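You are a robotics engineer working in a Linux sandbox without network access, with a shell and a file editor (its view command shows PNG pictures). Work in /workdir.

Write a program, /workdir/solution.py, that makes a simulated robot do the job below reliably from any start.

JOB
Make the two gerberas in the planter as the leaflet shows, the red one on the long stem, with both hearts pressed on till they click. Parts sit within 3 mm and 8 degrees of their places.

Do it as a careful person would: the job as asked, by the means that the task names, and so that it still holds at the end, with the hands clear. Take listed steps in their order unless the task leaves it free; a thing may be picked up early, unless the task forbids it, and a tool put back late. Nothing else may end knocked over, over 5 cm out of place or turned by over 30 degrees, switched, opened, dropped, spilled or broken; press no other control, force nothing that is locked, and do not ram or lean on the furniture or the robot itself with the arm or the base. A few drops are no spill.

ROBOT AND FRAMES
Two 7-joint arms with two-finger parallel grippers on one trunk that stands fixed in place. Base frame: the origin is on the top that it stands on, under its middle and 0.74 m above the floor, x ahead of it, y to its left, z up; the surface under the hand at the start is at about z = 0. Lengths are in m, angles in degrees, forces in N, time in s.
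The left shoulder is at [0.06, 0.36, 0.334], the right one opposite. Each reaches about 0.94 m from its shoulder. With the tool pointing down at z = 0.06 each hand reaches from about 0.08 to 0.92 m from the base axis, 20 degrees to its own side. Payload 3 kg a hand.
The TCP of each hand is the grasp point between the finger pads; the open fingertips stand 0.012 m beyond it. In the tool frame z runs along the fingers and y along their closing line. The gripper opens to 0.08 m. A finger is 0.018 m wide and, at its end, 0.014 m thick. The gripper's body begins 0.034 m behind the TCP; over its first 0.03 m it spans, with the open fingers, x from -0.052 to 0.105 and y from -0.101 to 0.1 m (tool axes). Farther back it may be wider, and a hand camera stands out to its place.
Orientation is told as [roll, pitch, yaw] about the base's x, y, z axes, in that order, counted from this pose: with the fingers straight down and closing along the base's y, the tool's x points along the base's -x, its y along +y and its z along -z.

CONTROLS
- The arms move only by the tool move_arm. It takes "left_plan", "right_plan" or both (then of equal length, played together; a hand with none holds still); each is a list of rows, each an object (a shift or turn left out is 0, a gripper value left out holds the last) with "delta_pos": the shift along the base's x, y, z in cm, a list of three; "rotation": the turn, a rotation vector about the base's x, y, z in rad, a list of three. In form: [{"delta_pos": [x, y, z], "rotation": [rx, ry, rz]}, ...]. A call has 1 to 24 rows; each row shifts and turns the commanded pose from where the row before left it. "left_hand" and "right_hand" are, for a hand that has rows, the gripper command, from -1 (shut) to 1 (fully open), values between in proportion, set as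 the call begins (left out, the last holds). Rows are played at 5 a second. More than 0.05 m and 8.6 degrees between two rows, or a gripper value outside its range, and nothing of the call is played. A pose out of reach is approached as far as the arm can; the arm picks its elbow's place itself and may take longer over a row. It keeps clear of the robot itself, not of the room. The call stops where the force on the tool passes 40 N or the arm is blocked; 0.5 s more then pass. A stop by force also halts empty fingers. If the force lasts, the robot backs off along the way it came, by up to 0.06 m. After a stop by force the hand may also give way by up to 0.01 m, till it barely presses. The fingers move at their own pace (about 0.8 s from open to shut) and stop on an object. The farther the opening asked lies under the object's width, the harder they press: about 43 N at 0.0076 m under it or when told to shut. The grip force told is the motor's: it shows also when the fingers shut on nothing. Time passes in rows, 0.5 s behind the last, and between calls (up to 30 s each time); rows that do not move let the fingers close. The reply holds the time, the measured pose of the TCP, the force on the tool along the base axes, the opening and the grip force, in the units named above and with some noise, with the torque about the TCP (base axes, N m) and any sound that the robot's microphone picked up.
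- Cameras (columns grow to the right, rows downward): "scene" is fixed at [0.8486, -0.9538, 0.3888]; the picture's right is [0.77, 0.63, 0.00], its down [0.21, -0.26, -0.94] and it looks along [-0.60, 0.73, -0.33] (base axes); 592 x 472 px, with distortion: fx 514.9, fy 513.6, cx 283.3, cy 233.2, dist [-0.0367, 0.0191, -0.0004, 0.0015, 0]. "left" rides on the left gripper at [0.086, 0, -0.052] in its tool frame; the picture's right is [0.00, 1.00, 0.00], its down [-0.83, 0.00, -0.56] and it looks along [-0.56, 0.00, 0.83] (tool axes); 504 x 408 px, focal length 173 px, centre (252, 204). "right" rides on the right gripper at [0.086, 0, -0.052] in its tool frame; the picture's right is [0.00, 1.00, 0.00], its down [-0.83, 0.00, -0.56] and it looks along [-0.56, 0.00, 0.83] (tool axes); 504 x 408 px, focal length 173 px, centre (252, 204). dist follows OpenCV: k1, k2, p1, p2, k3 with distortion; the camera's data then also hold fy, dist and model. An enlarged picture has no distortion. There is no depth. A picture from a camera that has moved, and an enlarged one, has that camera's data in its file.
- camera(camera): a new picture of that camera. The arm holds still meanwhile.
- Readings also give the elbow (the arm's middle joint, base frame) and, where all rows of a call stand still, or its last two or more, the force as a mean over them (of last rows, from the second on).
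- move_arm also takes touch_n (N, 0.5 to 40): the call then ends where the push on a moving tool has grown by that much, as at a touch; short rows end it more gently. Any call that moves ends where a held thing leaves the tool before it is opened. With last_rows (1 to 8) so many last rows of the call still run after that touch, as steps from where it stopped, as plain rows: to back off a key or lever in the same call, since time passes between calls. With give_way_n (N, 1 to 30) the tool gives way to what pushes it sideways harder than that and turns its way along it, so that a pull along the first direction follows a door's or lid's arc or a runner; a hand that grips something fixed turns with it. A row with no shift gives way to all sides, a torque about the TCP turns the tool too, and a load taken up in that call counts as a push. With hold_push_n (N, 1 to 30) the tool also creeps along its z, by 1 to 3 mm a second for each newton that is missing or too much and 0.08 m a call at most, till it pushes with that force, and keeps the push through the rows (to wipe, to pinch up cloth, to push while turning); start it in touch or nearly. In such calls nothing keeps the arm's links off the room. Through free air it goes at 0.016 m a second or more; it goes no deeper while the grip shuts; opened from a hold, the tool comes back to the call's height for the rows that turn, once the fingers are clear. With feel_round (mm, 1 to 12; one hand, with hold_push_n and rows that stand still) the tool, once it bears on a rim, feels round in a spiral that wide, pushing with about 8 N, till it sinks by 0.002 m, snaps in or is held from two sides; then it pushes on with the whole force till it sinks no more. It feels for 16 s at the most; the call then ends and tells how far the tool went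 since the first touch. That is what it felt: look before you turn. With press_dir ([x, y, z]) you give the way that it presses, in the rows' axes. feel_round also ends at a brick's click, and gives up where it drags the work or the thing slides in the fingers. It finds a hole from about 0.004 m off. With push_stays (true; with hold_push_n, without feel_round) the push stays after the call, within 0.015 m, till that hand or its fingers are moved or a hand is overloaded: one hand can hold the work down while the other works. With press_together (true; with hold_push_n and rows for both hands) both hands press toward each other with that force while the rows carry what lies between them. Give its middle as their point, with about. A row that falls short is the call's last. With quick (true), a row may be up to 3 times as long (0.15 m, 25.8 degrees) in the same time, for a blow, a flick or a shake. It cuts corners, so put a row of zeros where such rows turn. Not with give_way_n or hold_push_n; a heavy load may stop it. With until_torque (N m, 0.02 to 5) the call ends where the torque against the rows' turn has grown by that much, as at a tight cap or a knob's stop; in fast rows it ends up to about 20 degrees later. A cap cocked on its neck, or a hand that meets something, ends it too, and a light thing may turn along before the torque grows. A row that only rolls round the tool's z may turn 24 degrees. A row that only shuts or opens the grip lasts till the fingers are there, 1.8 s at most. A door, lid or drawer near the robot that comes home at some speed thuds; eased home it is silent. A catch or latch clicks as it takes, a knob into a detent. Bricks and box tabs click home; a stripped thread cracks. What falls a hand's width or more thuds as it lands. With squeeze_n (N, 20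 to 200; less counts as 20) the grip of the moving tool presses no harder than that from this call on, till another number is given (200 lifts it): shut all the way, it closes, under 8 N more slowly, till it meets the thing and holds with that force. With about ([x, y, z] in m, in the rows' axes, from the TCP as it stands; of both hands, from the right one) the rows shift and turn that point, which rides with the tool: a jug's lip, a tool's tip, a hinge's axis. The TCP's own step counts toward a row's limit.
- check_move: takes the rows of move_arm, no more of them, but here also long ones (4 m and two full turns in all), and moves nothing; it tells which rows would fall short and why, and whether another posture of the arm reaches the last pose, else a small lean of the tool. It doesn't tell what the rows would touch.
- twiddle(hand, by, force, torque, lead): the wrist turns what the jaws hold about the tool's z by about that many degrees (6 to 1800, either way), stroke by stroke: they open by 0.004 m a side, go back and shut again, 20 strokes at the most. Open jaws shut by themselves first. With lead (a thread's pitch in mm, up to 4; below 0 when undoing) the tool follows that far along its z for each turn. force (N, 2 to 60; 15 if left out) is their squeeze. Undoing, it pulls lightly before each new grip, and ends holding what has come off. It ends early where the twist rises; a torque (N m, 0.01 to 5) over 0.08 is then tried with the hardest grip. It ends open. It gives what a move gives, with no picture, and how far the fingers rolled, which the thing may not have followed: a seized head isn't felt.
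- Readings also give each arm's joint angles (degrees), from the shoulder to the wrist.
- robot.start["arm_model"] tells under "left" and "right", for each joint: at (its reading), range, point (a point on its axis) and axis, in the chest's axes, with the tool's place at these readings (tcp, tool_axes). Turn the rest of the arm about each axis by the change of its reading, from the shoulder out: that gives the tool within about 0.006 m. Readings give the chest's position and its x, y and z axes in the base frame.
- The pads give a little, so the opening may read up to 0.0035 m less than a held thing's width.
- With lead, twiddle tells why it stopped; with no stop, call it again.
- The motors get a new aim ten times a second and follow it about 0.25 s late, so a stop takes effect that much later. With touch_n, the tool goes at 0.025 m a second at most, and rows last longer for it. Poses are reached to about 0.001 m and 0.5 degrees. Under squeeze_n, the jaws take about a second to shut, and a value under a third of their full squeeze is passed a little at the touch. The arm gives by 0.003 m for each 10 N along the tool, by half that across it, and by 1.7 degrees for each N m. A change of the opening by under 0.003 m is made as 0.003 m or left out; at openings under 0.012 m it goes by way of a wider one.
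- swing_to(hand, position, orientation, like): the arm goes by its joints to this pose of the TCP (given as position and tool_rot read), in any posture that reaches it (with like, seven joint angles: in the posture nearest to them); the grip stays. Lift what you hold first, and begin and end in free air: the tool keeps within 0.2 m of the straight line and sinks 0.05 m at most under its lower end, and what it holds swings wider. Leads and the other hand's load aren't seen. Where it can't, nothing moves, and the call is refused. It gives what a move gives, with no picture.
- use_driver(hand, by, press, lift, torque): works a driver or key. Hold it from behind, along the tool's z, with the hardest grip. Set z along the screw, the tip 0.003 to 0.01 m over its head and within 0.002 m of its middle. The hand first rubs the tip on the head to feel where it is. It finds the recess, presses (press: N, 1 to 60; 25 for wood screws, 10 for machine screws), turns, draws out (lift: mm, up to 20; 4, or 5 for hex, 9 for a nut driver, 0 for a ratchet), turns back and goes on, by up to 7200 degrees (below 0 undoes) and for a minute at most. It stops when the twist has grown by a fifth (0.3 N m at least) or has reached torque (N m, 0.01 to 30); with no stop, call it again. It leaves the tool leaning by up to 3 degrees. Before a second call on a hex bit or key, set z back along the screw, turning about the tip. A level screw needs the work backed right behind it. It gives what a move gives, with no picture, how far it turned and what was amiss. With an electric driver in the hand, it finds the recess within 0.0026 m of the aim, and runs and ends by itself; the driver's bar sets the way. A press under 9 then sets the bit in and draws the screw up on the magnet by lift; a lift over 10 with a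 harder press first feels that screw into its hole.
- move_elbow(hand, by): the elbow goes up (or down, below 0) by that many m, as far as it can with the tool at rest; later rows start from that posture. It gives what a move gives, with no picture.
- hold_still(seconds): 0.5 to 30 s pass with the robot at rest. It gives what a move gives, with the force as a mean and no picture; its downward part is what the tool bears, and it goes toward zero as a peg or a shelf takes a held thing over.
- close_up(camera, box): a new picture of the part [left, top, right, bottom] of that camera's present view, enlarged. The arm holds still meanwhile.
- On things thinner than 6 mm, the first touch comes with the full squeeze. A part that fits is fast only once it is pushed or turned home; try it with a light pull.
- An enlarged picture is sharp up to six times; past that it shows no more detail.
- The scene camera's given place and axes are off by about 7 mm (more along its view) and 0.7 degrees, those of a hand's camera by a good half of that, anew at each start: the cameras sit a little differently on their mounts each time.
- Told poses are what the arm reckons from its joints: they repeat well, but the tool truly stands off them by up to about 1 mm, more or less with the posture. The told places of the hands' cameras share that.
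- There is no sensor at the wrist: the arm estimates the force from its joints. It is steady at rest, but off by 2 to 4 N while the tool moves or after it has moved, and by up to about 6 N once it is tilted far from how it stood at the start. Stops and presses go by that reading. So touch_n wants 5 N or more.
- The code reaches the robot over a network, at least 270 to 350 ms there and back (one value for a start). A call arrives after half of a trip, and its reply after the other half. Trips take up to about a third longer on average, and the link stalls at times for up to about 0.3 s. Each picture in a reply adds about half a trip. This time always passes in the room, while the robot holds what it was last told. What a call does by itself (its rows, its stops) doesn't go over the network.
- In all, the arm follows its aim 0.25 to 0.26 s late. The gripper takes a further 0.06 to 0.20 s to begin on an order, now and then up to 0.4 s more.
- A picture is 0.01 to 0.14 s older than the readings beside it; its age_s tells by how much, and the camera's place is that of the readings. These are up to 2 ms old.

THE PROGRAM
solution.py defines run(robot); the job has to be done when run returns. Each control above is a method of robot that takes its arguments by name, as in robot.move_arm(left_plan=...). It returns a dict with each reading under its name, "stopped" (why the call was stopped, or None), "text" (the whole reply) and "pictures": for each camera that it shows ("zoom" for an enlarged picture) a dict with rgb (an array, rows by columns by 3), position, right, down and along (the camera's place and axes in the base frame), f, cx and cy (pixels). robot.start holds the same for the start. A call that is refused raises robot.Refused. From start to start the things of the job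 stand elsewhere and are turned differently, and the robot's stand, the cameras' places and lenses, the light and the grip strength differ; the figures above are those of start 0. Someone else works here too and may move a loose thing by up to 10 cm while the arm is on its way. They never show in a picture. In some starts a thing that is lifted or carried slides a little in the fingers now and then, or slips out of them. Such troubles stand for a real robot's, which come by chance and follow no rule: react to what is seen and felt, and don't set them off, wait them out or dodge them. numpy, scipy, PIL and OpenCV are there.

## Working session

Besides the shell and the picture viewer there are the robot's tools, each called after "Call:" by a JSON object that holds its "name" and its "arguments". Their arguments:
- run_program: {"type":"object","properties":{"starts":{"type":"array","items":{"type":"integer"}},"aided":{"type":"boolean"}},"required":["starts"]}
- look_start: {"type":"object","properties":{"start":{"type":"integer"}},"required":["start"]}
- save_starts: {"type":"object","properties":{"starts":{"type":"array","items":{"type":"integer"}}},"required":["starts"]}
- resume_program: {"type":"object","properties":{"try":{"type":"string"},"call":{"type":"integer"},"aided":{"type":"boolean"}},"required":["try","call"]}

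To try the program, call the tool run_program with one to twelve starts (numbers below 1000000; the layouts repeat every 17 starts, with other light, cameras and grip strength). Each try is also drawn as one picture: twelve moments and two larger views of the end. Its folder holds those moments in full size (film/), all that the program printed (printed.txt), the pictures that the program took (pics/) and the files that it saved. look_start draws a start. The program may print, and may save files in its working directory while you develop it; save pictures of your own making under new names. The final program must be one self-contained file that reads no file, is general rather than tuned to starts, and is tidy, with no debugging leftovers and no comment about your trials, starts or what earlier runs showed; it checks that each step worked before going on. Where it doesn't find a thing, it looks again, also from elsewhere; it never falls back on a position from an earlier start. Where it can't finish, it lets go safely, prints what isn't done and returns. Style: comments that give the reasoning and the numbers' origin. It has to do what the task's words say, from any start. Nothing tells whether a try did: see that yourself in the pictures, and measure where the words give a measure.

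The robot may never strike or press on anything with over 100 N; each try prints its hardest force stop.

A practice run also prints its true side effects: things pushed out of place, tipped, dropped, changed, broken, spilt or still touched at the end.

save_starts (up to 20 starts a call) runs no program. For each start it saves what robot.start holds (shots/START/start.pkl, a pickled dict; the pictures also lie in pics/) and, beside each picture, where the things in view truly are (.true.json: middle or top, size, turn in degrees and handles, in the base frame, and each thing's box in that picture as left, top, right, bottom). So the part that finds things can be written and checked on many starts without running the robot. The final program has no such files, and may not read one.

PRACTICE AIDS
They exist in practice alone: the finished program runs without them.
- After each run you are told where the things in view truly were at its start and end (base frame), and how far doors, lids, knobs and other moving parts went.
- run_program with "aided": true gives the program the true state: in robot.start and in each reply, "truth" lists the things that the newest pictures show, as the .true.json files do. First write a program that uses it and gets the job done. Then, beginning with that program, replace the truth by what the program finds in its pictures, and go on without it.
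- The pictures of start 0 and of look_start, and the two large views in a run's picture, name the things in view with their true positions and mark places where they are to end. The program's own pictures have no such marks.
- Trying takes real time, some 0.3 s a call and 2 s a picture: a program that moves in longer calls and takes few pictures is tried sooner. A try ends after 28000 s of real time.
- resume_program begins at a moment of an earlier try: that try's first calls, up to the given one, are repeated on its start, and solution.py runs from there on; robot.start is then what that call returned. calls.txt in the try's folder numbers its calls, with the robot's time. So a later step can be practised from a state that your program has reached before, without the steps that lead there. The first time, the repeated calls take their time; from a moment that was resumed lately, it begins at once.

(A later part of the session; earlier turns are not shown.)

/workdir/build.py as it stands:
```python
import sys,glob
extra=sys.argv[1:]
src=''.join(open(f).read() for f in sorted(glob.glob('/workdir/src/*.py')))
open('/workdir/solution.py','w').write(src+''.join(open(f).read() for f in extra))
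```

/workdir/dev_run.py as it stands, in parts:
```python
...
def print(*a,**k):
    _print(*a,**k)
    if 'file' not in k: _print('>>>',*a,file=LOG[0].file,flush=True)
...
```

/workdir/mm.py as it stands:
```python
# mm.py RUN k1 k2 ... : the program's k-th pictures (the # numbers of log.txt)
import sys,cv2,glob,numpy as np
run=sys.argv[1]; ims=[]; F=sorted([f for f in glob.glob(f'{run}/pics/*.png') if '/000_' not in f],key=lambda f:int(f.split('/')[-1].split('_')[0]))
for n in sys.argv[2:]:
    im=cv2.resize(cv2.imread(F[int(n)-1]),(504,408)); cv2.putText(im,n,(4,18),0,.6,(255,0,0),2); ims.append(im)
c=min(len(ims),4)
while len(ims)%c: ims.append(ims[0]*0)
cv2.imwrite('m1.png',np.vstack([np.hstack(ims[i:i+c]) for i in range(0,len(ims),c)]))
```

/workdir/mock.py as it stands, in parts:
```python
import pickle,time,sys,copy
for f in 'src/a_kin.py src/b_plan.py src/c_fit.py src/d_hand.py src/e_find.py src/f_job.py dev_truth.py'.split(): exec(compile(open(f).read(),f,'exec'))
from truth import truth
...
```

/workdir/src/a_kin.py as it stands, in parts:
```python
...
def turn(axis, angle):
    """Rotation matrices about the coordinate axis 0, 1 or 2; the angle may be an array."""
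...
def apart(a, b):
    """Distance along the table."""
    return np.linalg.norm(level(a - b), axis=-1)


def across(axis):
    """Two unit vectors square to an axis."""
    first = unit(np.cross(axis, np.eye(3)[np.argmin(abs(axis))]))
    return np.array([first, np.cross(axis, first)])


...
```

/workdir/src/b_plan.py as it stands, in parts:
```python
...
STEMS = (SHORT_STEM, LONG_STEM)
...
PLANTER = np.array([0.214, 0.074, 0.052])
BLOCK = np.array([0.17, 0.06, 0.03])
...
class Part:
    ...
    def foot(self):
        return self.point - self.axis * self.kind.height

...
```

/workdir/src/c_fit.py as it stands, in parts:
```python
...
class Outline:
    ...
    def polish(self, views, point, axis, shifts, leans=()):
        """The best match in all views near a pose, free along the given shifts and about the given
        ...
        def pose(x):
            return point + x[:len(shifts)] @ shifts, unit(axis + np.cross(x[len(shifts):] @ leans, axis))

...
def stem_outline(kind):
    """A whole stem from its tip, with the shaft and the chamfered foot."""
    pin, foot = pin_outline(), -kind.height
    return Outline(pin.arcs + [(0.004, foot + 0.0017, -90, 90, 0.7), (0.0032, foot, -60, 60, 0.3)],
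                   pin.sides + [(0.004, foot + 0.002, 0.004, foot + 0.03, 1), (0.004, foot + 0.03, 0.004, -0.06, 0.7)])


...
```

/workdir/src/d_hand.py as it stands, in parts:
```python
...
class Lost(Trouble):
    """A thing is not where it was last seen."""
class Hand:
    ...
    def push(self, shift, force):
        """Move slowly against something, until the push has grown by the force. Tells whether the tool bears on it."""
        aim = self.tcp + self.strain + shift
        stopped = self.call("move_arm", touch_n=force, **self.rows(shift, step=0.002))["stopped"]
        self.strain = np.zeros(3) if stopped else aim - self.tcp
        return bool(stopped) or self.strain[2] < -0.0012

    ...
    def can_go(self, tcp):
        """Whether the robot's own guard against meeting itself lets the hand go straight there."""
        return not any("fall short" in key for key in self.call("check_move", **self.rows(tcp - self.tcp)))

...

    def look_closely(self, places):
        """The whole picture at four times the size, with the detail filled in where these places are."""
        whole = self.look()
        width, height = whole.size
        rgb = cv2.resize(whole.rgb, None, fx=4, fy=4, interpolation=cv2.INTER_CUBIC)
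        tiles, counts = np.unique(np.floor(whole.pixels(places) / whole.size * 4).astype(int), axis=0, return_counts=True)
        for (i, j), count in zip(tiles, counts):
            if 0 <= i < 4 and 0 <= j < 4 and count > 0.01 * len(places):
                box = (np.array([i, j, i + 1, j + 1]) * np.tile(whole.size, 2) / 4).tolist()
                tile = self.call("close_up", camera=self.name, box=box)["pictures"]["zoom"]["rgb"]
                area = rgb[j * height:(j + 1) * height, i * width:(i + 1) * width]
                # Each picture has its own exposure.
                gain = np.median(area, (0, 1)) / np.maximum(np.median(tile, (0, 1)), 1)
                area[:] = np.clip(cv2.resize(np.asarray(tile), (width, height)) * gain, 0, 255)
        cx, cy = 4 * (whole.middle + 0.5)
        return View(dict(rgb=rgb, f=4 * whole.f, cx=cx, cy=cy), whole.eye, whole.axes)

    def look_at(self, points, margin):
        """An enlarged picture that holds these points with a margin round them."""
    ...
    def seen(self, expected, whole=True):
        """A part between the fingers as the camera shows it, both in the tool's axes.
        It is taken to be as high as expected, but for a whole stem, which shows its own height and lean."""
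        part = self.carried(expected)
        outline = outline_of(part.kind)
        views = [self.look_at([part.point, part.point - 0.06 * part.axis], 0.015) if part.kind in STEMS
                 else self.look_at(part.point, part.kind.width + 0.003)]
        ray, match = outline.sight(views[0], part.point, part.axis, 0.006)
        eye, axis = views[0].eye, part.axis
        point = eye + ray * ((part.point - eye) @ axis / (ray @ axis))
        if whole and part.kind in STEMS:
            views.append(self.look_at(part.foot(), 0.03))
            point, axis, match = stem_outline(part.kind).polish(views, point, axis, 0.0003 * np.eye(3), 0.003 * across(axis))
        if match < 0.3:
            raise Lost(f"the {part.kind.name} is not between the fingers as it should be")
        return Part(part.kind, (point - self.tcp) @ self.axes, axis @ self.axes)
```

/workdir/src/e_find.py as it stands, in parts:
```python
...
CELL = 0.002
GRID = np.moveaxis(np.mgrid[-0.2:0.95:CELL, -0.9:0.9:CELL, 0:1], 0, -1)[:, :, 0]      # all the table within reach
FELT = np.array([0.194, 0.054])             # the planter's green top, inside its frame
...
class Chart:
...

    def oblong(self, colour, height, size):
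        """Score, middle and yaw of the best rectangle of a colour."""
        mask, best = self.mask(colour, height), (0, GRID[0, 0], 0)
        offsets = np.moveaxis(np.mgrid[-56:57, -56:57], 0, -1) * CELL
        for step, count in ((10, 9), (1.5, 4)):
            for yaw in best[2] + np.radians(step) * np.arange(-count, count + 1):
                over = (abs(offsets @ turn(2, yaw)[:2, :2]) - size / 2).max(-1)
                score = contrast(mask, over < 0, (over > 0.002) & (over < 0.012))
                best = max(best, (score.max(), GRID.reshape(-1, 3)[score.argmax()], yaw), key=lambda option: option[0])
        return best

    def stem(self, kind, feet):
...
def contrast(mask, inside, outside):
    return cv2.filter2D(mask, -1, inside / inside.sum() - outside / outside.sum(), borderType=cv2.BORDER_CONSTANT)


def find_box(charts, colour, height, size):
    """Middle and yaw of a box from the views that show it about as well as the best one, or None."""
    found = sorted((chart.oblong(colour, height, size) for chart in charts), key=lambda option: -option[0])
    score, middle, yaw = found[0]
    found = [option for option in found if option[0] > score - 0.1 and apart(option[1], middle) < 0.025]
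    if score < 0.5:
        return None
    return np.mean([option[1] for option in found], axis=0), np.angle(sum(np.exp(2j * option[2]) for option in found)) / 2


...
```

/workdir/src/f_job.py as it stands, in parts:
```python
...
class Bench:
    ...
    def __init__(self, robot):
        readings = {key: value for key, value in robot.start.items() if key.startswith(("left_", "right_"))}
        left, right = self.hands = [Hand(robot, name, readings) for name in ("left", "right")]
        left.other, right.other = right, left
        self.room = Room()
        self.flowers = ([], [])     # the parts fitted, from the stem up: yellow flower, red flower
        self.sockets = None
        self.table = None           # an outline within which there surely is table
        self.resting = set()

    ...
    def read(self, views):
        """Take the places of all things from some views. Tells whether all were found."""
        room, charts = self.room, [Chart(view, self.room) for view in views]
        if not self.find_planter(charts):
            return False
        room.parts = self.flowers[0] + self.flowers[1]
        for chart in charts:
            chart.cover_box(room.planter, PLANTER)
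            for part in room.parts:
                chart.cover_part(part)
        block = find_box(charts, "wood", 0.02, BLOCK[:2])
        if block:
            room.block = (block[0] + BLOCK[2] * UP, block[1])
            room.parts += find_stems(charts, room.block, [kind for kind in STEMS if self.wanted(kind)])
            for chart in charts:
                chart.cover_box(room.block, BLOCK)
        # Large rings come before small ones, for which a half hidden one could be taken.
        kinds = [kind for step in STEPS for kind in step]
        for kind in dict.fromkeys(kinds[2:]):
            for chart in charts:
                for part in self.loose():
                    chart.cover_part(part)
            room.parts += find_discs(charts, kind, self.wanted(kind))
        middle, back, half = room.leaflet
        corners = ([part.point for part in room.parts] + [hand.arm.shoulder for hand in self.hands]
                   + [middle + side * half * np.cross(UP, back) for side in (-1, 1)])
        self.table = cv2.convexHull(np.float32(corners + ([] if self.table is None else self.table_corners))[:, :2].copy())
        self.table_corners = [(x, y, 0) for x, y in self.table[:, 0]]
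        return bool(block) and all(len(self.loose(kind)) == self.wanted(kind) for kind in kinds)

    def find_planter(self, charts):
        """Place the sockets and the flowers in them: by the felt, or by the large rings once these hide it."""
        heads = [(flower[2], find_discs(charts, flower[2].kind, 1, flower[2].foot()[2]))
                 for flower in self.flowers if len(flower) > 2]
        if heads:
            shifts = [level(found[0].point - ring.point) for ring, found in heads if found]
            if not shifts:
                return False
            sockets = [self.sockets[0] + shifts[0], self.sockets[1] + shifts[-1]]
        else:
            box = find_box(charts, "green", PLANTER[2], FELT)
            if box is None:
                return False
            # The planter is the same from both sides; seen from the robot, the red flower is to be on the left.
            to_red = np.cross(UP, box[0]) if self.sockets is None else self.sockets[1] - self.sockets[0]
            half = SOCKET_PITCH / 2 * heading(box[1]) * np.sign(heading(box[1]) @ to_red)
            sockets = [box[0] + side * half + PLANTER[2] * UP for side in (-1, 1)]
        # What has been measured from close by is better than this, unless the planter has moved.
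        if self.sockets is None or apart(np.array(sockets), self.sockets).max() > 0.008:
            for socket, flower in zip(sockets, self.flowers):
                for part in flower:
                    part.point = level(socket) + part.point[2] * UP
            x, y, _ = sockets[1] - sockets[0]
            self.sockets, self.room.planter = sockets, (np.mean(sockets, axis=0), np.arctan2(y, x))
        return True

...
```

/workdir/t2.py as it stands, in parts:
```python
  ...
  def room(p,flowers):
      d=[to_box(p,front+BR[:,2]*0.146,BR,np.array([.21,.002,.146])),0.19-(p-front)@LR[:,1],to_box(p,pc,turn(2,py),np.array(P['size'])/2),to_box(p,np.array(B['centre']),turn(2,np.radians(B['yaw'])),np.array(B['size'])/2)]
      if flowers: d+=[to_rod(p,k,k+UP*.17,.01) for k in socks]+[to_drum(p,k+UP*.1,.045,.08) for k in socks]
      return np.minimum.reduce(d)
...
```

View /workdir/m1.png

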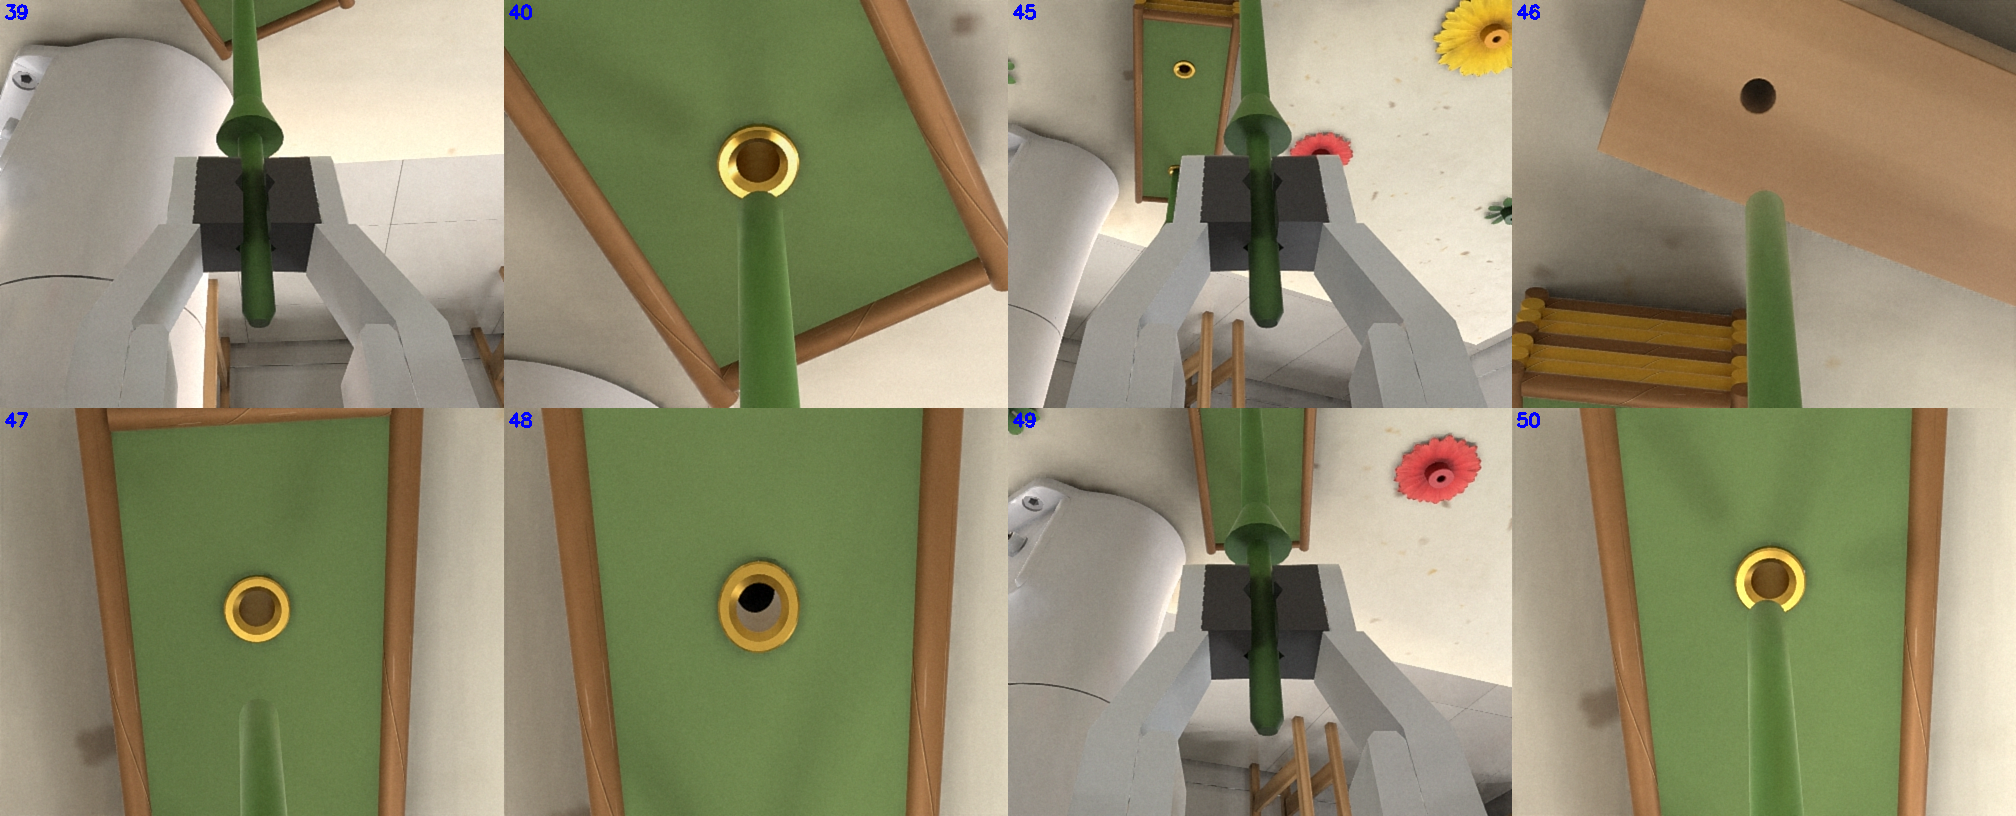

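```bash
cd /workdir && python3 - <<'E'
import re
def sub(f,a,b,n=1):
    s=open(f).read(); assert s.count(a)>=1,(f,a); assert n!=1 or s.count(a)==1,(f,a,s.count(a)); open(f,'w').write(s.replace(a,b))
d='src/d_hand.py'; e='src/e_find.py'; f='src/f_job.py'
sub(d,'''        if whole and part.kind in STEMS:
            views.append(self.look_at(part.foot(), 0.03))
            point, axis, match = stem_outline(part.kind).polish(views, point, axis, 0.0003 * np.eye(3), 0.003 * across(axis))
        if match < 0.3:
            raise Lost(f"the {part.kind.name} is not between the fingers as it should be")
''','''        if match < 0.3:
            raise Lost(f"the {part.kind.name} is not between the fingers as it should be")
        if whole and part.kind in STEMS:
            views.append(self.look_at(part.foot(), 0.03))
            point, axis, _ = stem_outline(part.kind).polish(views, point, axis, 0.0003 * np.eye(3), 0.003 * across(axis))
''')
sub(e,'''    def oblong(self, colour, height, size):
        """Score, middle and yaw of the best rectangle of a colour."""
        mask, best = self.mask(colour, height), (0, GRID[0, 0], 0)
        offsets = np.moveaxis(np.mgrid[-56:57, -56:57], 0, -1) * CELL
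        for step, count in ((10, 9), (1.5, 4)):
            for yaw in best[2] + np.radians(step) * np.arange(-count, count + 1):
                over = (abs(offsets @ turn(2, yaw)[:2, :2]) - size / 2).max(-1)
                score = contrast(mask, over < 0, (over > 0.002) & (over < 0.012))
                best = max(best, (score.max(), GRID.reshape(-1, 3)[score.argmax()], yaw), key=lambda option: option[0])
        return best
''','''    def oblong(self, colour, height, size, known):
        """Score, middle and yaw of the best rectangle of a colour.
        A half hidden one fits in many places, so the known place, if any, has a head start."""
        mask, best = self.mask(colour, height), (0, GRID[0, 0], known[1] if known else 0)
        offsets = np.moveaxis(np.mgrid[-56:57, -56:57], 0, -1) * CELL
        for step, count in ((10, 9), (1.5, 4)):
            for yaw in best[2] + np.radians(step) * np.arange(-count, count + 1):
                over = (abs(offsets @ turn(2, yaw)[:2, :2]) - size / 2).max(-1)
                score = contrast(mask, over < 0, (over > 0.002) & (over < 0.012))
                if known and abs(np.sin(yaw - known[1])) < 0.04:
                    score += 0.08 * (apart(GRID, known[0]) < 0.004)
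                best = max(best, (score.max(), GRID.reshape(-1, 3)[score.argmax()], yaw), key=lambda option: option[0])
        return best
''')
sub(e,'''def find_box(charts, colour, height, size):''','''def find_box(charts, colour, height, size, known):''')
sub(e,'''chart.oblong(colour, height, size) for''','''chart.oblong(colour, height, size, known) for''')
sub(f,'''find_box(charts, "wood", 0.02, BLOCK[:2])''','''find_box(charts, "wood", 0.02, BLOCK[:2], room.block)''')
sub(f,'''find_box(charts, "green", PLANTER[2], FELT)''','''find_box(charts, "green", PLANTER[2], FELT, self.room.planter)''')
sub(f,'''        self.sockets = None
        self.read([view for _, view in overviews])''','''        self.sockets = self.room.planter = self.room.block = None
        self.read([view for _, view in overviews])''')
E
python3 build.py dev_truth.py dev_log.py dev_run.py
```

```text
(no output)
```

Call:
{"name": "run_program", "arguments": {"starts": [51,52], "aided": true}}

```text
start 51: the program ran to its end; ended at 673 s after 426 calls; force stops 0; side effects: none; picture: runs/018_start51/film.png
truly, at the start (base frame, m): stick planter middle [0.245, -0.263, 0.026], turned 68.0 degrees; long green stem middle [0.341, -0.1, 0.083], turned 53.0 degrees; green sepal ring middle [0.082, -0.2, 0.006], turned 174.0 degrees; large red petal ring middle [0.246, -0.012, 0.006], turned 173.0 degrees; small red petal ring middle [0.345, -0.389, 0.006], turned -42.0 degrees; short green stem middle [0.421, -0.161, 0.066], turned 53.0 degrees; green sepal ring middle [0.535, -0.541, 0.006], turned 144.0 degrees; large yellow petal ring middle [0.505, -0.276, 0.006], turned 121.0 degrees; small yellow petal ring middle [0.098, 0.068, 0.006], turned 41.0 degrees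; brown flower heart middle [0.249, 0.127, 0.007], turned 31.0 degrees; brown flower heart middle [0.577, -0.195, 0.007], turned -92.0 degrees; leaflet middle [0.616, -0.026, 0.133], turned -45.0 degrees; stem block middle [0.381, -0.131, 0.015], turned -37.0 degrees
truly, at the end (base frame, m): stick planter middle [0.245, -0.263, 0.026], turned 68.0 degrees; long green stem middle [0.267, -0.209, 0.103], turned 43.0 degrees; green sepal ring middle [0.223, -0.317, 0.116], turned -4.0 degrees; large red petal ring middle [0.267, -0.209, 0.162], turned 174.0 degrees; small red petal ring middle [0.267, -0.209, 0.173], turned -47.0 degrees; short green stem middle [0.223, -0.317, 0.086], turned 0.0 degrees; green sepal ring middle [0.267, -0.209, 0.151], turned -161.0 degrees; large yellow petal ring middle [0.223, -0.317, 0.127], turned 171.0 degrees; small yellow petal ring middle [0.223, -0.317, 0.138], turned -50.0 degrees; brown flower heart middle [0.267, -0.209, 0.186], turned 11.0 degrees; brown flower heart middle [0.223, -0.317, 0.151], turned 87.0 degrees
the left arm's swing was stopped: stopped in row 24 (left hand): the arm was blocked (arm near the other arm); the commanded pose is now the measured one
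the left arm's swing was stopped: stopped (left hand): the arm was blocked (arm near the other arm); the commanded pose is now the measured one

start 52: the program ran to its end; ended at 1067 s after 763 calls; force stops 0; side effects: gb red heart is still touched; picture: runs/018_start52/film.png
truly, at the start (base frame, m): stick planter middle [0.274, -0.184, 0.026], turned 42.0 degrees; long green stem middle [0.368, -0.049, 0.083], turned 45.0 degrees; green sepal ring middle [0.059, -0.176, 0.006], turned -52.0 degrees; large red petal ring middle [0.204, -0.013, 0.006], turned -97.0 degrees; small red petal ring middle [0.525, -0.165, 0.006], turned -43.0 degrees; short green stem middle [0.438, -0.12, 0.066], turned 45.0 degrees; green sepal ring middle [0.316, -0.346, 0.006], turned 84.0 degrees; large yellow petal ring middle [0.508, -0.299, 0.006], turned 127.0 degrees; small yellow petal ring middle [0.199, 0.157, 0.006], turned -64.0 degrees; brown flower heart middle [0.09, -0.057, 0.007], turned -49.0 degrees; brown flower heart middle [0.411, -0.374, 0.007], turned -77.0 degrees; leaflet middle [0.628, -0.032, 0.133], turned -41.0 degrees; stem block middle [0.403, -0.085, 0.015], turned -45.0 degrees
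truly, at the end (base frame, m): stick planter middle [0.274, -0.184, 0.026], turned 42.0 degrees; long green stem middle [0.317, -0.145, 0.103], turned 35.0 degrees; green sepal ring middle [0.316, -0.144, 0.151], turned -86.0 degrees; large red petal ring middle [0.316, -0.144, 0.162], turned -98.0 degrees; small red petal ring middle [0.316, -0.144, 0.173], turned -59.0 degrees; short green stem middle [0.231, -0.223, 0.086], turned 20.0 degrees; large yellow petal ring middle [0.23, -0.223, 0.127], turned 82.0 degrees; small yellow petal ring middle [0.231, -0.223, 0.138], turned -89.0 degrees; brown flower heart middle [0.318, -0.145, 0.215], turned 63.0 degrees; brown flower heart middle [0.231, -0.223, 0.151], turned -168.0 degrees; stem block middle [0.403, -0.084, 0.015], turned -45.0 degrees; leaflet middle [0.628, -0.032, 0.133], turned -41.0 degrees
the left arm's swing was stopped: stopped (left hand): the held thing left the tool; the commanded pose is now the measured one
the sepal ring has slipped out of the fingers
the heart is not where it was
the left arm's swing was stopped: stopped (left hand): the held thing left the tool; the commanded pose is now the measured one
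the heart has slipped out of the fingers
the heart stopped 10 mm short of its seat
the heart stopped 10 mm short of its seat
the heart stopped 11 mm short of its seat
the heart stopped 11 mm short of its seat
the heart stopped 10 mm short of its seat
the heart stopped 10 mm short of its seat
the heart stopped 10 mm short of its seat
the heart stopped 11 mm short of its seat
the heart stopped 11 mm short of its seat
the heart stopped 11 mm short of its seat
GAVE UP the heart could not be fitted
```

```bash
cd /workdir && cat > lg.py <<'E'
# lg.py RUN [first last] : compact log
import sys,re
L=open(sys.argv[1]+'/log.txt').read().split('\n'); a,b=(int(sys.argv[2]),int(sys.argv[3])) if len(sys.argv)>3 else (None,None); n=0
for l in L:
    m=re.match(r'(\d+) \d+s (.*)',l)
    if m: n=int(m[1]); l=f'{n} {m[2]}'
    l=re.sub(r'; the commanded pose.*','',l).replace('move_arm ','').replace('the force on the tool changed by as much as was asked','touch')
    if a is None:
        if l.startswith(('PICK','>>>','SLIDE','SHORT','REFUSED')) or 'heard' in l: print(n,l[:150] if 'heard' not in l else 'heard '+l.split('heard')[1][:30])
    elif a<=n<=b and not ('check_move' in l and 'short' not in l) and 'look_closely' not in l:
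        if len(sys.argv)<5: l=re.sub(r' q=\[.*?\]','',l)
        print(l[:420 if l.startswith('READ') else 200])
E
python3 lg.py runs/018_start52
```

```text
61 PICK short stem [ 0.437 -0.117  0.131] left worth 0.019 (0, 0, True)
88 SLIDE [-0.76 -0.06  0.48] [-0.1 -0.2  0. ]
90 SHORT short stem -0.2
93 PICK long stem [ 0.367 -0.045  0.166] left worth 0.020 (0, 0, True)
119 SLIDE [-0.2  -0.1   0.11] [-0.1 -0.2  0. ]
122 SHORT long stem -0.7
125 PICK sepal ring [ 0.059 -0.172  0.011] left worth 0.020 (0, 0, True)
145 >>> the left arm's swing was stopped: stopped (left hand): the held thing left the tool
145 >>> the sepal ring has slipped out of the fingers
164 PICK sepal ring [ 0.315 -0.342  0.011] left worth 0.019 (0, 0, True)
190 SLIDE [-0.   -0.02  0.  ] [-0.  0.  0.]
192 SHORT sepal ring 0.1
195 PICK sepal ring [ 0.227 -0.131  0.011] right worth 0.013 (0.5, 0, True)
227 SLIDE [0.07 0.   0.04] [-0. -0.  0.]
231 SHORT sepal ring 0.4
234 PICK large yellow ring [ 0.506 -0.296  0.011] left worth 0.019 (0, 0, True)
262 SLIDE [ 0.03 -0.    0.  ] [0. 0. 0.]
264 SHORT large yellow ring 1.9
267 PICK large red ring [ 0.204 -0.01   0.011] left worth 0.020 (0, 0, True)
292 SLIDE [ 0.06  0.06 -0.  ] [0. 0. 0.]
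295 SHORT large red ring 0.4
298 PICK small yellow ring [0.199 0.16  0.011] left worth 0.016 (0.5, 0, True)
321 SLIDE [ 0.04 -0.04  0.02] [-0. -0.  0.]
323 SHORT small yellow ring 1.3
326 PICK small red ring [ 0.524 -0.162  0.011] left worth 0.020 (0, 0, True)
345 SLIDE [0.05 0.01 0.  ] [-0. -0. -0.]
347 SHORT small red ring 2.2
350 PICK heart [ 0.409 -0.371  0.014] left worth 0.018 (0.25, 0, True)
358 >>> the heart is not where it was
378 PICK heart [ 0.335 -0.354  0.014] left worth 0.019 (0, 0, True)
404 SLIDE [-0.55 -0.42 -0.  ] [0. 0. 0.]
407 SHORT heart 3.0
410 heard ': 'snap'}
414 PICK heart [ 0.089 -0.054  0.014] left worth 0.013 (0.5, 0.021, False)
436 PICK heart [ 0.175 -0.05   0.014] left worth 0.020 (0, 0, True)
452 >>> the left arm's swing was stopped: stopped (left hand): the held thing left the tool
452 >>> the heart has slipped out of the fingers
471 PICK heart [ 0.197 -0.075  0.014] left worth 0.019 (0, 0, True)
493 SLIDE [1.24 0.11 0.  ] [ 0. -0.  0.]
517 SHORT heart 9.9
518 >>> the heart stopped 10 mm short of its seat
526 SLIDE [0.7  0.68 0.  ] [ 0. -0.  0.]
545 SHORT heart 10.1
546 >>> the heart stopped 10 mm short of its seat
554 SLIDE [0.05 0.05 0.  ] [0. 0. 0.]
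571 SHORT heart 10.7
572 >>> the heart stopped 11 mm short of its seat
580 SLIDE [0.04 0.05 0.  ] [0. 0. 0.]
603 SHORT heart 10.8
604 >>> the heart stopped 11 mm short of its seat
612 SLIDE [-0.05  0.03  0.  ] [-0. -0.  0.]
629 SHORT heart 10.5
630 >>> the heart stopped 10 mm short of its seat
638 SLIDE [ 0.   -0.01 -0.  ] [-0. -0.  0.]
658 SHORT heart 10.4
659 >>> the heart stopped 10 mm short of its seat
667 SLIDE [ 0.03 -0.1  -0.  ] [ 0. -0.  0.]
683 SHORT heart 10.4
684 >>> the heart stopped 10 mm short of its seat
692 SLIDE [0.03 0.02 0.  ] [-0.  0. -0.]
709 SHORT heart 10.6
710 >>> the heart stopped 11 mm short of its seat
718 SLIDE [-0.17 -1.41 -0.  ] [-0.  0.  0.]
734 SHORT heart 10.7
735 >>> the heart stopped 11 mm short of its seat
743 SLIDE [ 0.1  -0.17 -0.  ] [-0.  0.  0.]
762 SHORT heart 11.3
763 >>> the heart stopped 11 mm short of its seat
763 >>> GAVE UP the heart could not be fitted
```

View /workdir/runs/018_start52/film.png

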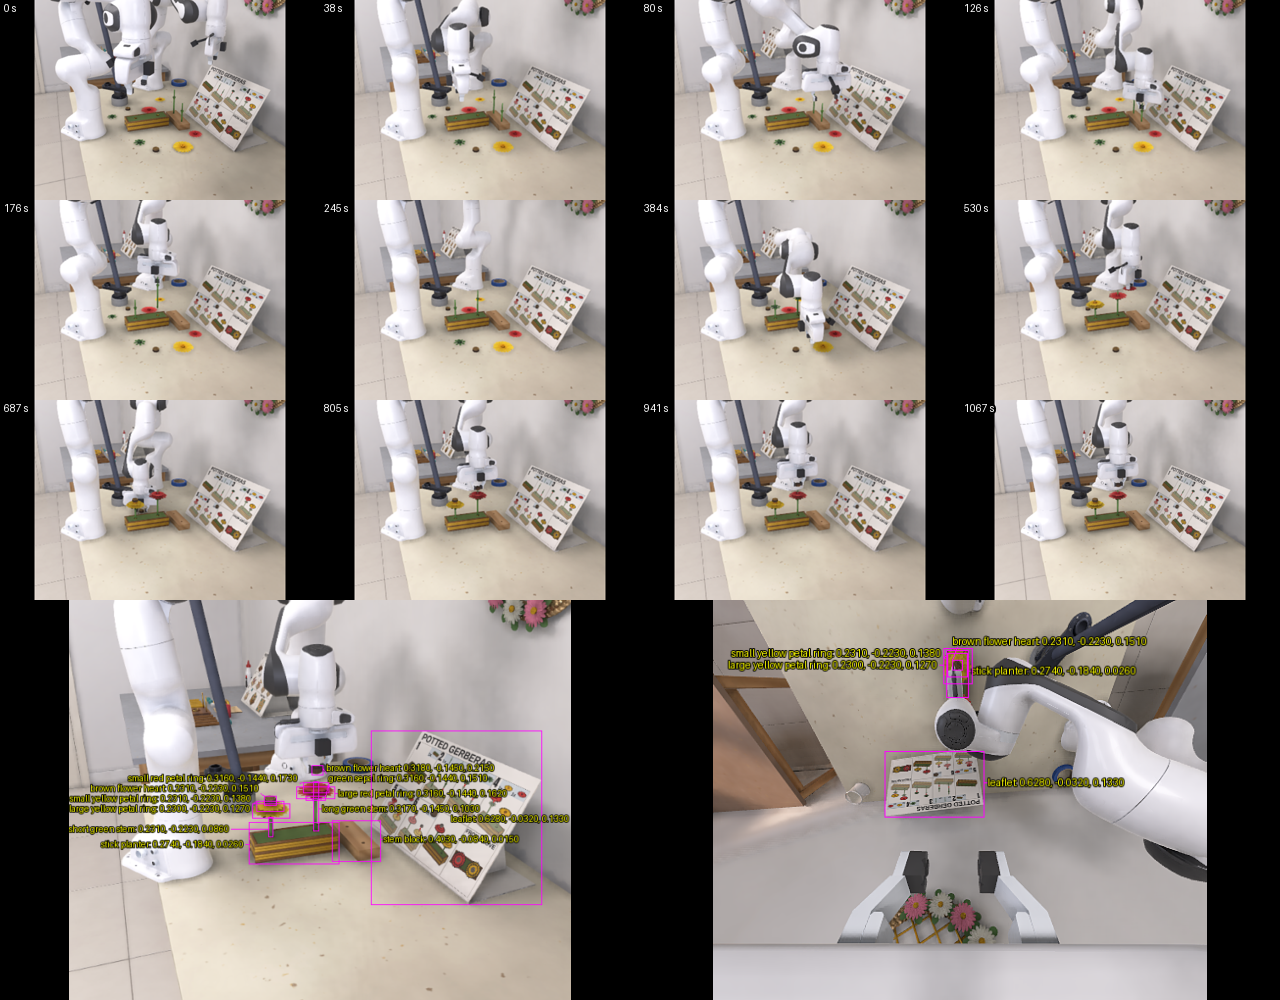

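```bash
cd /workdir && python3 lg.py runs/018_start52 138 146; echo; python3 lg.py runs/018_start52 443 497; grep -n "#" runs/018_start52/log.txt | awk '$1+0>0' | grep -E "^[0-9]+:(20[0-9]|21[0-9]) " | cut -c1-100
```

```text
138 left go<settle<pick t=220.4 [0.0599,-0.1753,0.0164] [0.1,0.2,130.0] F[0.4,1.2,1.6] w=0.0334  
139 close_up left look_at<seen<seen #54  
   sight 0.87 [-0.   0.6  0. ]
   seen [-0.2  0.2  5.6] [0.2 0.1]
   true middle in tool [-0.1  1.1 10.4] tilt 0
140 left grip<pick<pick t=222.1 [0.0597,-0.1754,0.0171] [0.1,0.2,130.0] F[0.7,1.8,3.1] w=0.0174  
141 close_up left look_at<seen<seen #55  
   sight 0.71 [ 1.2 -0.2  0. ]
   seen [ 1.1 -0.8  5.6] [0.2 0.1]
   true middle in tool [ 0.6  0.1 11.1] tilt 0
142 left go<pick<pick t=224.5 [0.0593,-0.1751,0.1163] [0.1,0.2,130.0] F[1.2,0.9,-0.6] w=0.0173  
143 swing_to left swing<follow<travel t=226.5 [0.0594,-0.1748,0.1758] [0.2,0.0,129.9] F[-0.2,0.9,0.2] w=0.0173 dq=0.6  
144 swing_to left swing<follow<travel t=228.6 [0.1438,-0.1436,0.1697] [-12.1,0.9,151.4] F[-0.7,1.1,0.4] w=0.0173 dq=0.4  
145 swing_to left swing<follow<travel t=230.4 [0.1874,-0.1439,0.2681] [-2.3,0.1,169.2] F[0.3,-0.4,2.8] w=0.0 dq=11.9 stopped (left hand): the held thing left the tool
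>>> the left arm's swing was stopped: stopped (left hand): the held thing left the tool
>>> the sepal ring has slipped out of the fingers
146 swing_to left swing<follow<withdraw t=232.7 [0.3935,-0.0395,0.2999] [0.0,0.2,-163.8] F[-0.1,2.1,0.4] w=0.0 dq=0.5  

444 left go<measure<pick t=681.6 [0.2002,-0.106,0.0543] [0.0,0.0,-65.0] F[-0.7,1.8,1.1] w=0.0404  
445 close_up left look_at<measure<pick #141  
   sight 0.88 [-0.2 -0.2  0. ]
446 left go<pick<pick t=685.4 [0.1745,-0.0511,0.0453] [0.0,-0.1,-65.0] F[0.7,-0.1,0.2] w=0.0404  
447 left go<pick<pick t=687.5 [0.1739,-0.0511,0.0141] [0.0,0.0,-65.0] F[-0.1,-0.1,1.4] w=0.0404  
448 close_up left look_at<seen<seen #142  
   sight 0.97 [-0.7 -0.4  0. ]
   seen [-0.4 -0.5  0.2] [0. 0.]
   true middle in tool [-0.4  1.   7.1] tilt 0
449 left grip<pick<pick t=689.4 [0.174,-0.0512,0.0139] [0.0,0.0,-65.0] F[-0.1,-0.4,1.4] w=0.0268  
450 close_up left look_at<seen<seen #143  
   sight 0.78 [-0.7 -0.4  0. ]
   seen [-0.4 -0.8  0.2] [0. 0.]
   true middle in tool [0.2 0.1 6.9] tilt 0
451 left go<pick<pick t=691.6 [0.1738,-0.0511,0.1144] [0.0,-0.1,-65.0] F[0.6,0.8,-0.5] w=0.0268  
452 swing_to left swing<follow<travel t=693.4 [0.2125,-0.0928,0.1626] [0.1,-0.2,-62.5] F[-0.5,1.5,1.4] w=0.0 dq=30.9 stopped (left hand): the held thing left the tool
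>>> the left arm's swing was stopped: stopped (left hand): the held thing left the tool
>>> the heart has slipped out of the fingers
453 swing_to left swing<follow<take_stock t=695.5 [0.3946,-0.0386,0.4502] [0.0,0.1,-40.9] F[-0.8,1.6,-0.3] w=0.0 dq=4.6  
454 swing_to left swing<follow<take_stock t=697.2 [0.3971,0.0234,0.6283] [0.0,0.0,-40.4] F[-0.5,0.7,1.8] w=0.0 dq=3.6  
455 swing_to left swing<follow<take_stock t=699.1 [0.3328,0.1303,0.7677] [0.0,0.0,-40.4] F[0.4,1.1,-0.4] w=0.0 dq=0.3  
456 swing_to right swing<follow<take_stock t=700.1 [0.3322,-0.1306,0.767] [0.0,0.0,40.1] F[0.9,-1.3,-1.1] w=0.0308 dq=2.0  
READ True [('heart', 0.197, -0.075)] (array([ 0.272, -0.181,  0.052]), np.float64(0.7243116395776468)) (array([ 0.402, -0.082,  0.03 ]), np.float64(-0.8072147790473774)) (array([ 0.56444189, -0.10649845,  0.        ]), array([0.66000342, 0.75126259, 0.        ]), np.float64(0.21130316370006702))
PICK heart [ 0.197 -0.075  0.014] left worth 0.019 (0, 0, True)
472 left grip<pick<pick t=711.6 [0.3326,0.1302,0.7674] [0.0,-0.1,-39.9] F[0.7,1.3,-0.3] w=0.0417  
473 swing_to left swing<follow<travel t=713.7 [0.3953,0.0229,0.6285] [0.0,0.2,-36.5] F[0.5,1.8,2.4] w=0.0417 dq=4.4  
474 swing_to left swing<follow<travel t=715.4 [0.394,-0.0389,0.4503] [0.0,0.2,-32.5] F[0.7,0.8,0.8] w=0.0417 dq=2.1  
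475 swing_to left swing<follow<travel t=717.5 [0.1969,-0.0749,0.1742] [0.2,0.0,-55.0] F[0.7,0.9,1.2] w=0.0417 dq=15.4  
476 swing_to left swing<follow<travel t=719.1 [0.1966,-0.075,0.1143] [0.0,-0.1,-55.0] F[-2.1,0.8,1.3] w=0.0417 dq=1.0  
478 close_up left look_at<measure<pick #159  
   sight 0.84 [ 2.3 -4.   0. ]
479 left go<pick<pick t=723.6 [0.1995,-0.0795,0.0445] [0.1,0.0,-55.0] F[-0.7,1.9,1.4] w=0.0417  
480 left go<pick<pick t=725.6 [0.1995,-0.0785,0.0142] [0.1,0.0,-54.9] F[0.0,0.8,1.1] w=0.0417  
481 close_up left look_at<seen<seen #160  
   sight 0.50 [ 2.1 -1.2  0. ]
   seen [-2.5  0.6  0.2] [0.  0.1]
   true middle in tool [ 0.7 -0.1  7.2] tilt 180
482 left grip<pick<pick t=727.6 [0.1994,-0.0787,0.0142] [0.1,-0.1,-55.0] F[0.1,0.9,1.3] w=0.0274  
483 close_up left look_at<seen<seen #161  
   sight 0.70 [ 2.  -4.1  0. ]
   seen [-4.9 -0.8  0.2] [0.  0.1]
   true middle in tool [0.8 0.1 7.2] tilt 180
484 left go<pick<pick t=729.8 [0.1995,-0.0783,0.1146] [0.1,0.0,-54.9] F[-0.5,1.0,-0.6] w=0.0274  
485 swing_to left swing<follow<travel t=731.8 [0.1946,-0.1425,0.3002] [0.2,0.0,-56.8] F[0.6,1.5,0.7] w=0.0274 dq=3.8  
486 swing_to left swing<follow<travel t=734.0 [0.3167,-0.1429,0.2889] [0.1,-0.1,-45.0] F[0.9,0.9,1.7] w=0.0274 dq=1.1  
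488 close_up left look_at<measure<place #162  
   sight 0.58 [-0.6 -0.7  0. ]
490 left go<measure<place t=739.8 [0.3612,-0.1876,0.2179] [0.1,-0.1,-45.0] F[-1.1,2.4,0.8] w=0.0274  
491 close_up left look_at<measure<place #163  
   sight 0.58 [-0.2 -0.2  0. ]
492 left go<place<advance t=742.6 [0.3173,-0.1438,0.2124] [0.1,0.0,-45.0] F[-0.1,1.4,0.6] w=0.0274  
493 close_up left look_at<seen<seen #164  
   sight 0.60 [1.5 0.2 0. ]
   seen [-3.6 -0.7  0.2] [0.  0.1]
   true middle in tool [ 1.5 -0.4  6.4] tilt 180
SLIDE [1.24 0.11 0.  ] [ 0. -0.  0.]
494 left go<settle<lower t=744.1 [0.3174,-0.144,0.2017] [0.1,-0.1,-45.0] F[-1.0,2.0,1.9] w=0.0274  
495 left go<settle<lower t=745.2 [0.316,-0.1443,0.2004] [0.1,-0.1,-45.0] F[-0.6,1.8,1.5] w=0.0274  
496 left go<settle<lower t=746.2 [0.3175,-0.1449,0.2015] [0.1,-0.1,-45.0] F[-0.7,2.0,1.5] w=0.0274  
497 left go<settle<lower t=747.2 [0.3173,-0.144,0.2015] [0.1,-0.1,-45.0] F[-1.1,1.7,1.9] w=0.0274  
289:206 349s close_up right look_at<measure<pick #78  
293:209 353s close_up right look_at<measure<pick #79  
299:214 358s close_up right look_at<seen<seen #80  
304:216 360s close_up right look_at<seen<seen #81  
```

```bash
cd /workdir && python3 mm.py runs/018_start52 140 141 142 143 159 160 161 164 && python3 lg.py runs/018_start51 | grep -v SLIDE | cut -c1-170; python3 lg.py runs/018_start52 403 413
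```

```text
57 PICK short stem [ 0.42  -0.161  0.131] left worth 0.019 (0, 0, True)
80 REFUSED swing_to it found no way there; nothing moved left [ 0.227 -0.32   0.206] [76. 34.  0. 89. -0. 58. 46.]
82 >>> the left arm's swing was stopped: stopped in row 24 (left hand): the arm was blocked (arm near the other arm)
87 >>> the left arm's swing was stopped: stopped (left hand): the arm was blocked (arm near the other arm)
91 REFUSED swing_to it found no way there; nothing moved left [ 0.22  -0.321  0.206] [ 77.  34.  -1.  89.   0.  58. -58.]
101 SHORT short stem -0.5
104 PICK long stem [ 0.342 -0.101  0.166] left worth 0.020 (0, 0, True)
132 SHORT long stem -0.1
135 PICK sepal ring [ 0.082 -0.2    0.011] left worth 0.020 (0, 0, True)
166 SHORT sepal ring 0.5
169 PICK sepal ring [ 0.536 -0.541  0.011] right worth 0.018 (0.25, 0, True)
200 SHORT sepal ring 0.9
203 PICK large yellow ring [ 0.505 -0.277  0.011] left worth 0.019 (0, 0, True)
223 REFUSED swing_to it found no way there; nothing moved left [ 0.208 -0.33   0.257] [ 78.  32.   0.  84.  -0.  64. -62.]
232 SHORT large yellow ring 0.3
235 PICK large red ring [ 0.247 -0.013  0.011] left worth 0.020 (0, 0, True)
264 SHORT large red ring 0.6
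267 PICK small yellow ring [0.099 0.068 0.011] right worth 0.017 (-0.35, 0, False)
293 PICK small yellow ring [ 0.173 -0.05   0.011] left worth 0.019 (0, 0, True)
325 SHORT small yellow ring 1.0
328 PICK small red ring [ 0.346 -0.389  0.011] left worth 0.018 (0.25, 0, True)
356 SHORT small red ring -1.2
359 PICK heart [ 0.578 -0.195  0.014] left worth 0.020 (0, 0, True)
378 SHORT heart 2.0
381 heard ': 'snap', 'stops so far': 2}
385 PICK heart [0.25  0.126 0.014] left worth 0.018 (0.25, 0, True)
413 SHORT heart 1.3
416 heard ': 'snap', 'stops so far': 2}
403 left go<place<advance t=617.1 [0.2298,-0.2238,0.1793] [0.0,-0.1,-94.9] F[-0.5,-0.3,1.6] w=0.027  
404 close_up left look_at<seen<seen #135  
   sight 0.72 [-0.7 -0.8  0. ]
   seen [-1.1 -1.   0.7] [0.1 0. ]
   true middle in tool [-0.2  0.2  7.3] tilt 0
SLIDE [-0.55 -0.42 -0.  ] [0. 0. 0.]
405 left go<settle<lower t=618.7 [0.2304,-0.2232,0.1658] [0.0,0.0,-94.9] F[0.4,1.1,1.6] w=0.027  
406 left go<settle<lower t=619.7 [0.2301,-0.2232,0.167] [0.0,0.0,-94.9] F[0.0,0.6,2.1] w=0.027  
407 left push<lower<place t=622.2 [0.2299,-0.2229,0.1586] [0.0,0.0,-94.9] F[0.4,1.2,3.5] w=0.027 stopped in row 8 (left hand): touch
SHORT heart 3.0
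408 left push<press_home<place t=623.6 [0.2304,-0.224,0.1584] [0.1,-0.1,-94.9] F[0.1,1.5,9.9] w=0.027  
409 left push<press_home<place t=625.0 [0.2306,-0.2238,0.1582] [0.2,-0.3,-94.9] F[-0.1,1.2,14.4] w=0.027  
410 left push<press_home<place t=626.5 [0.2301,-0.223,0.1551] [0.2,-0.5,-94.9] F[0.1,0.1,16.0] w=0.027  {'heard': 'snap'}
411 left go<rise<press_home t=627.5 [0.23,-0.2228,0.1548] [0.1,-0.1,-94.9] F[1.0,-0.5,0.2] w=0.0267  
412 left go<place<advance t=628.5 [0.2299,-0.2229,0.1553] [0.1,-0.1,-94.9] F[0.9,-0.3,0.3] w=0.0267  
413 left grip<place<advance t=629.8 [0.2299,-0.2229,0.1553] [0.1,-0.1,-94.9] F[0.7,0.0,0.9] w=0.0396  
```

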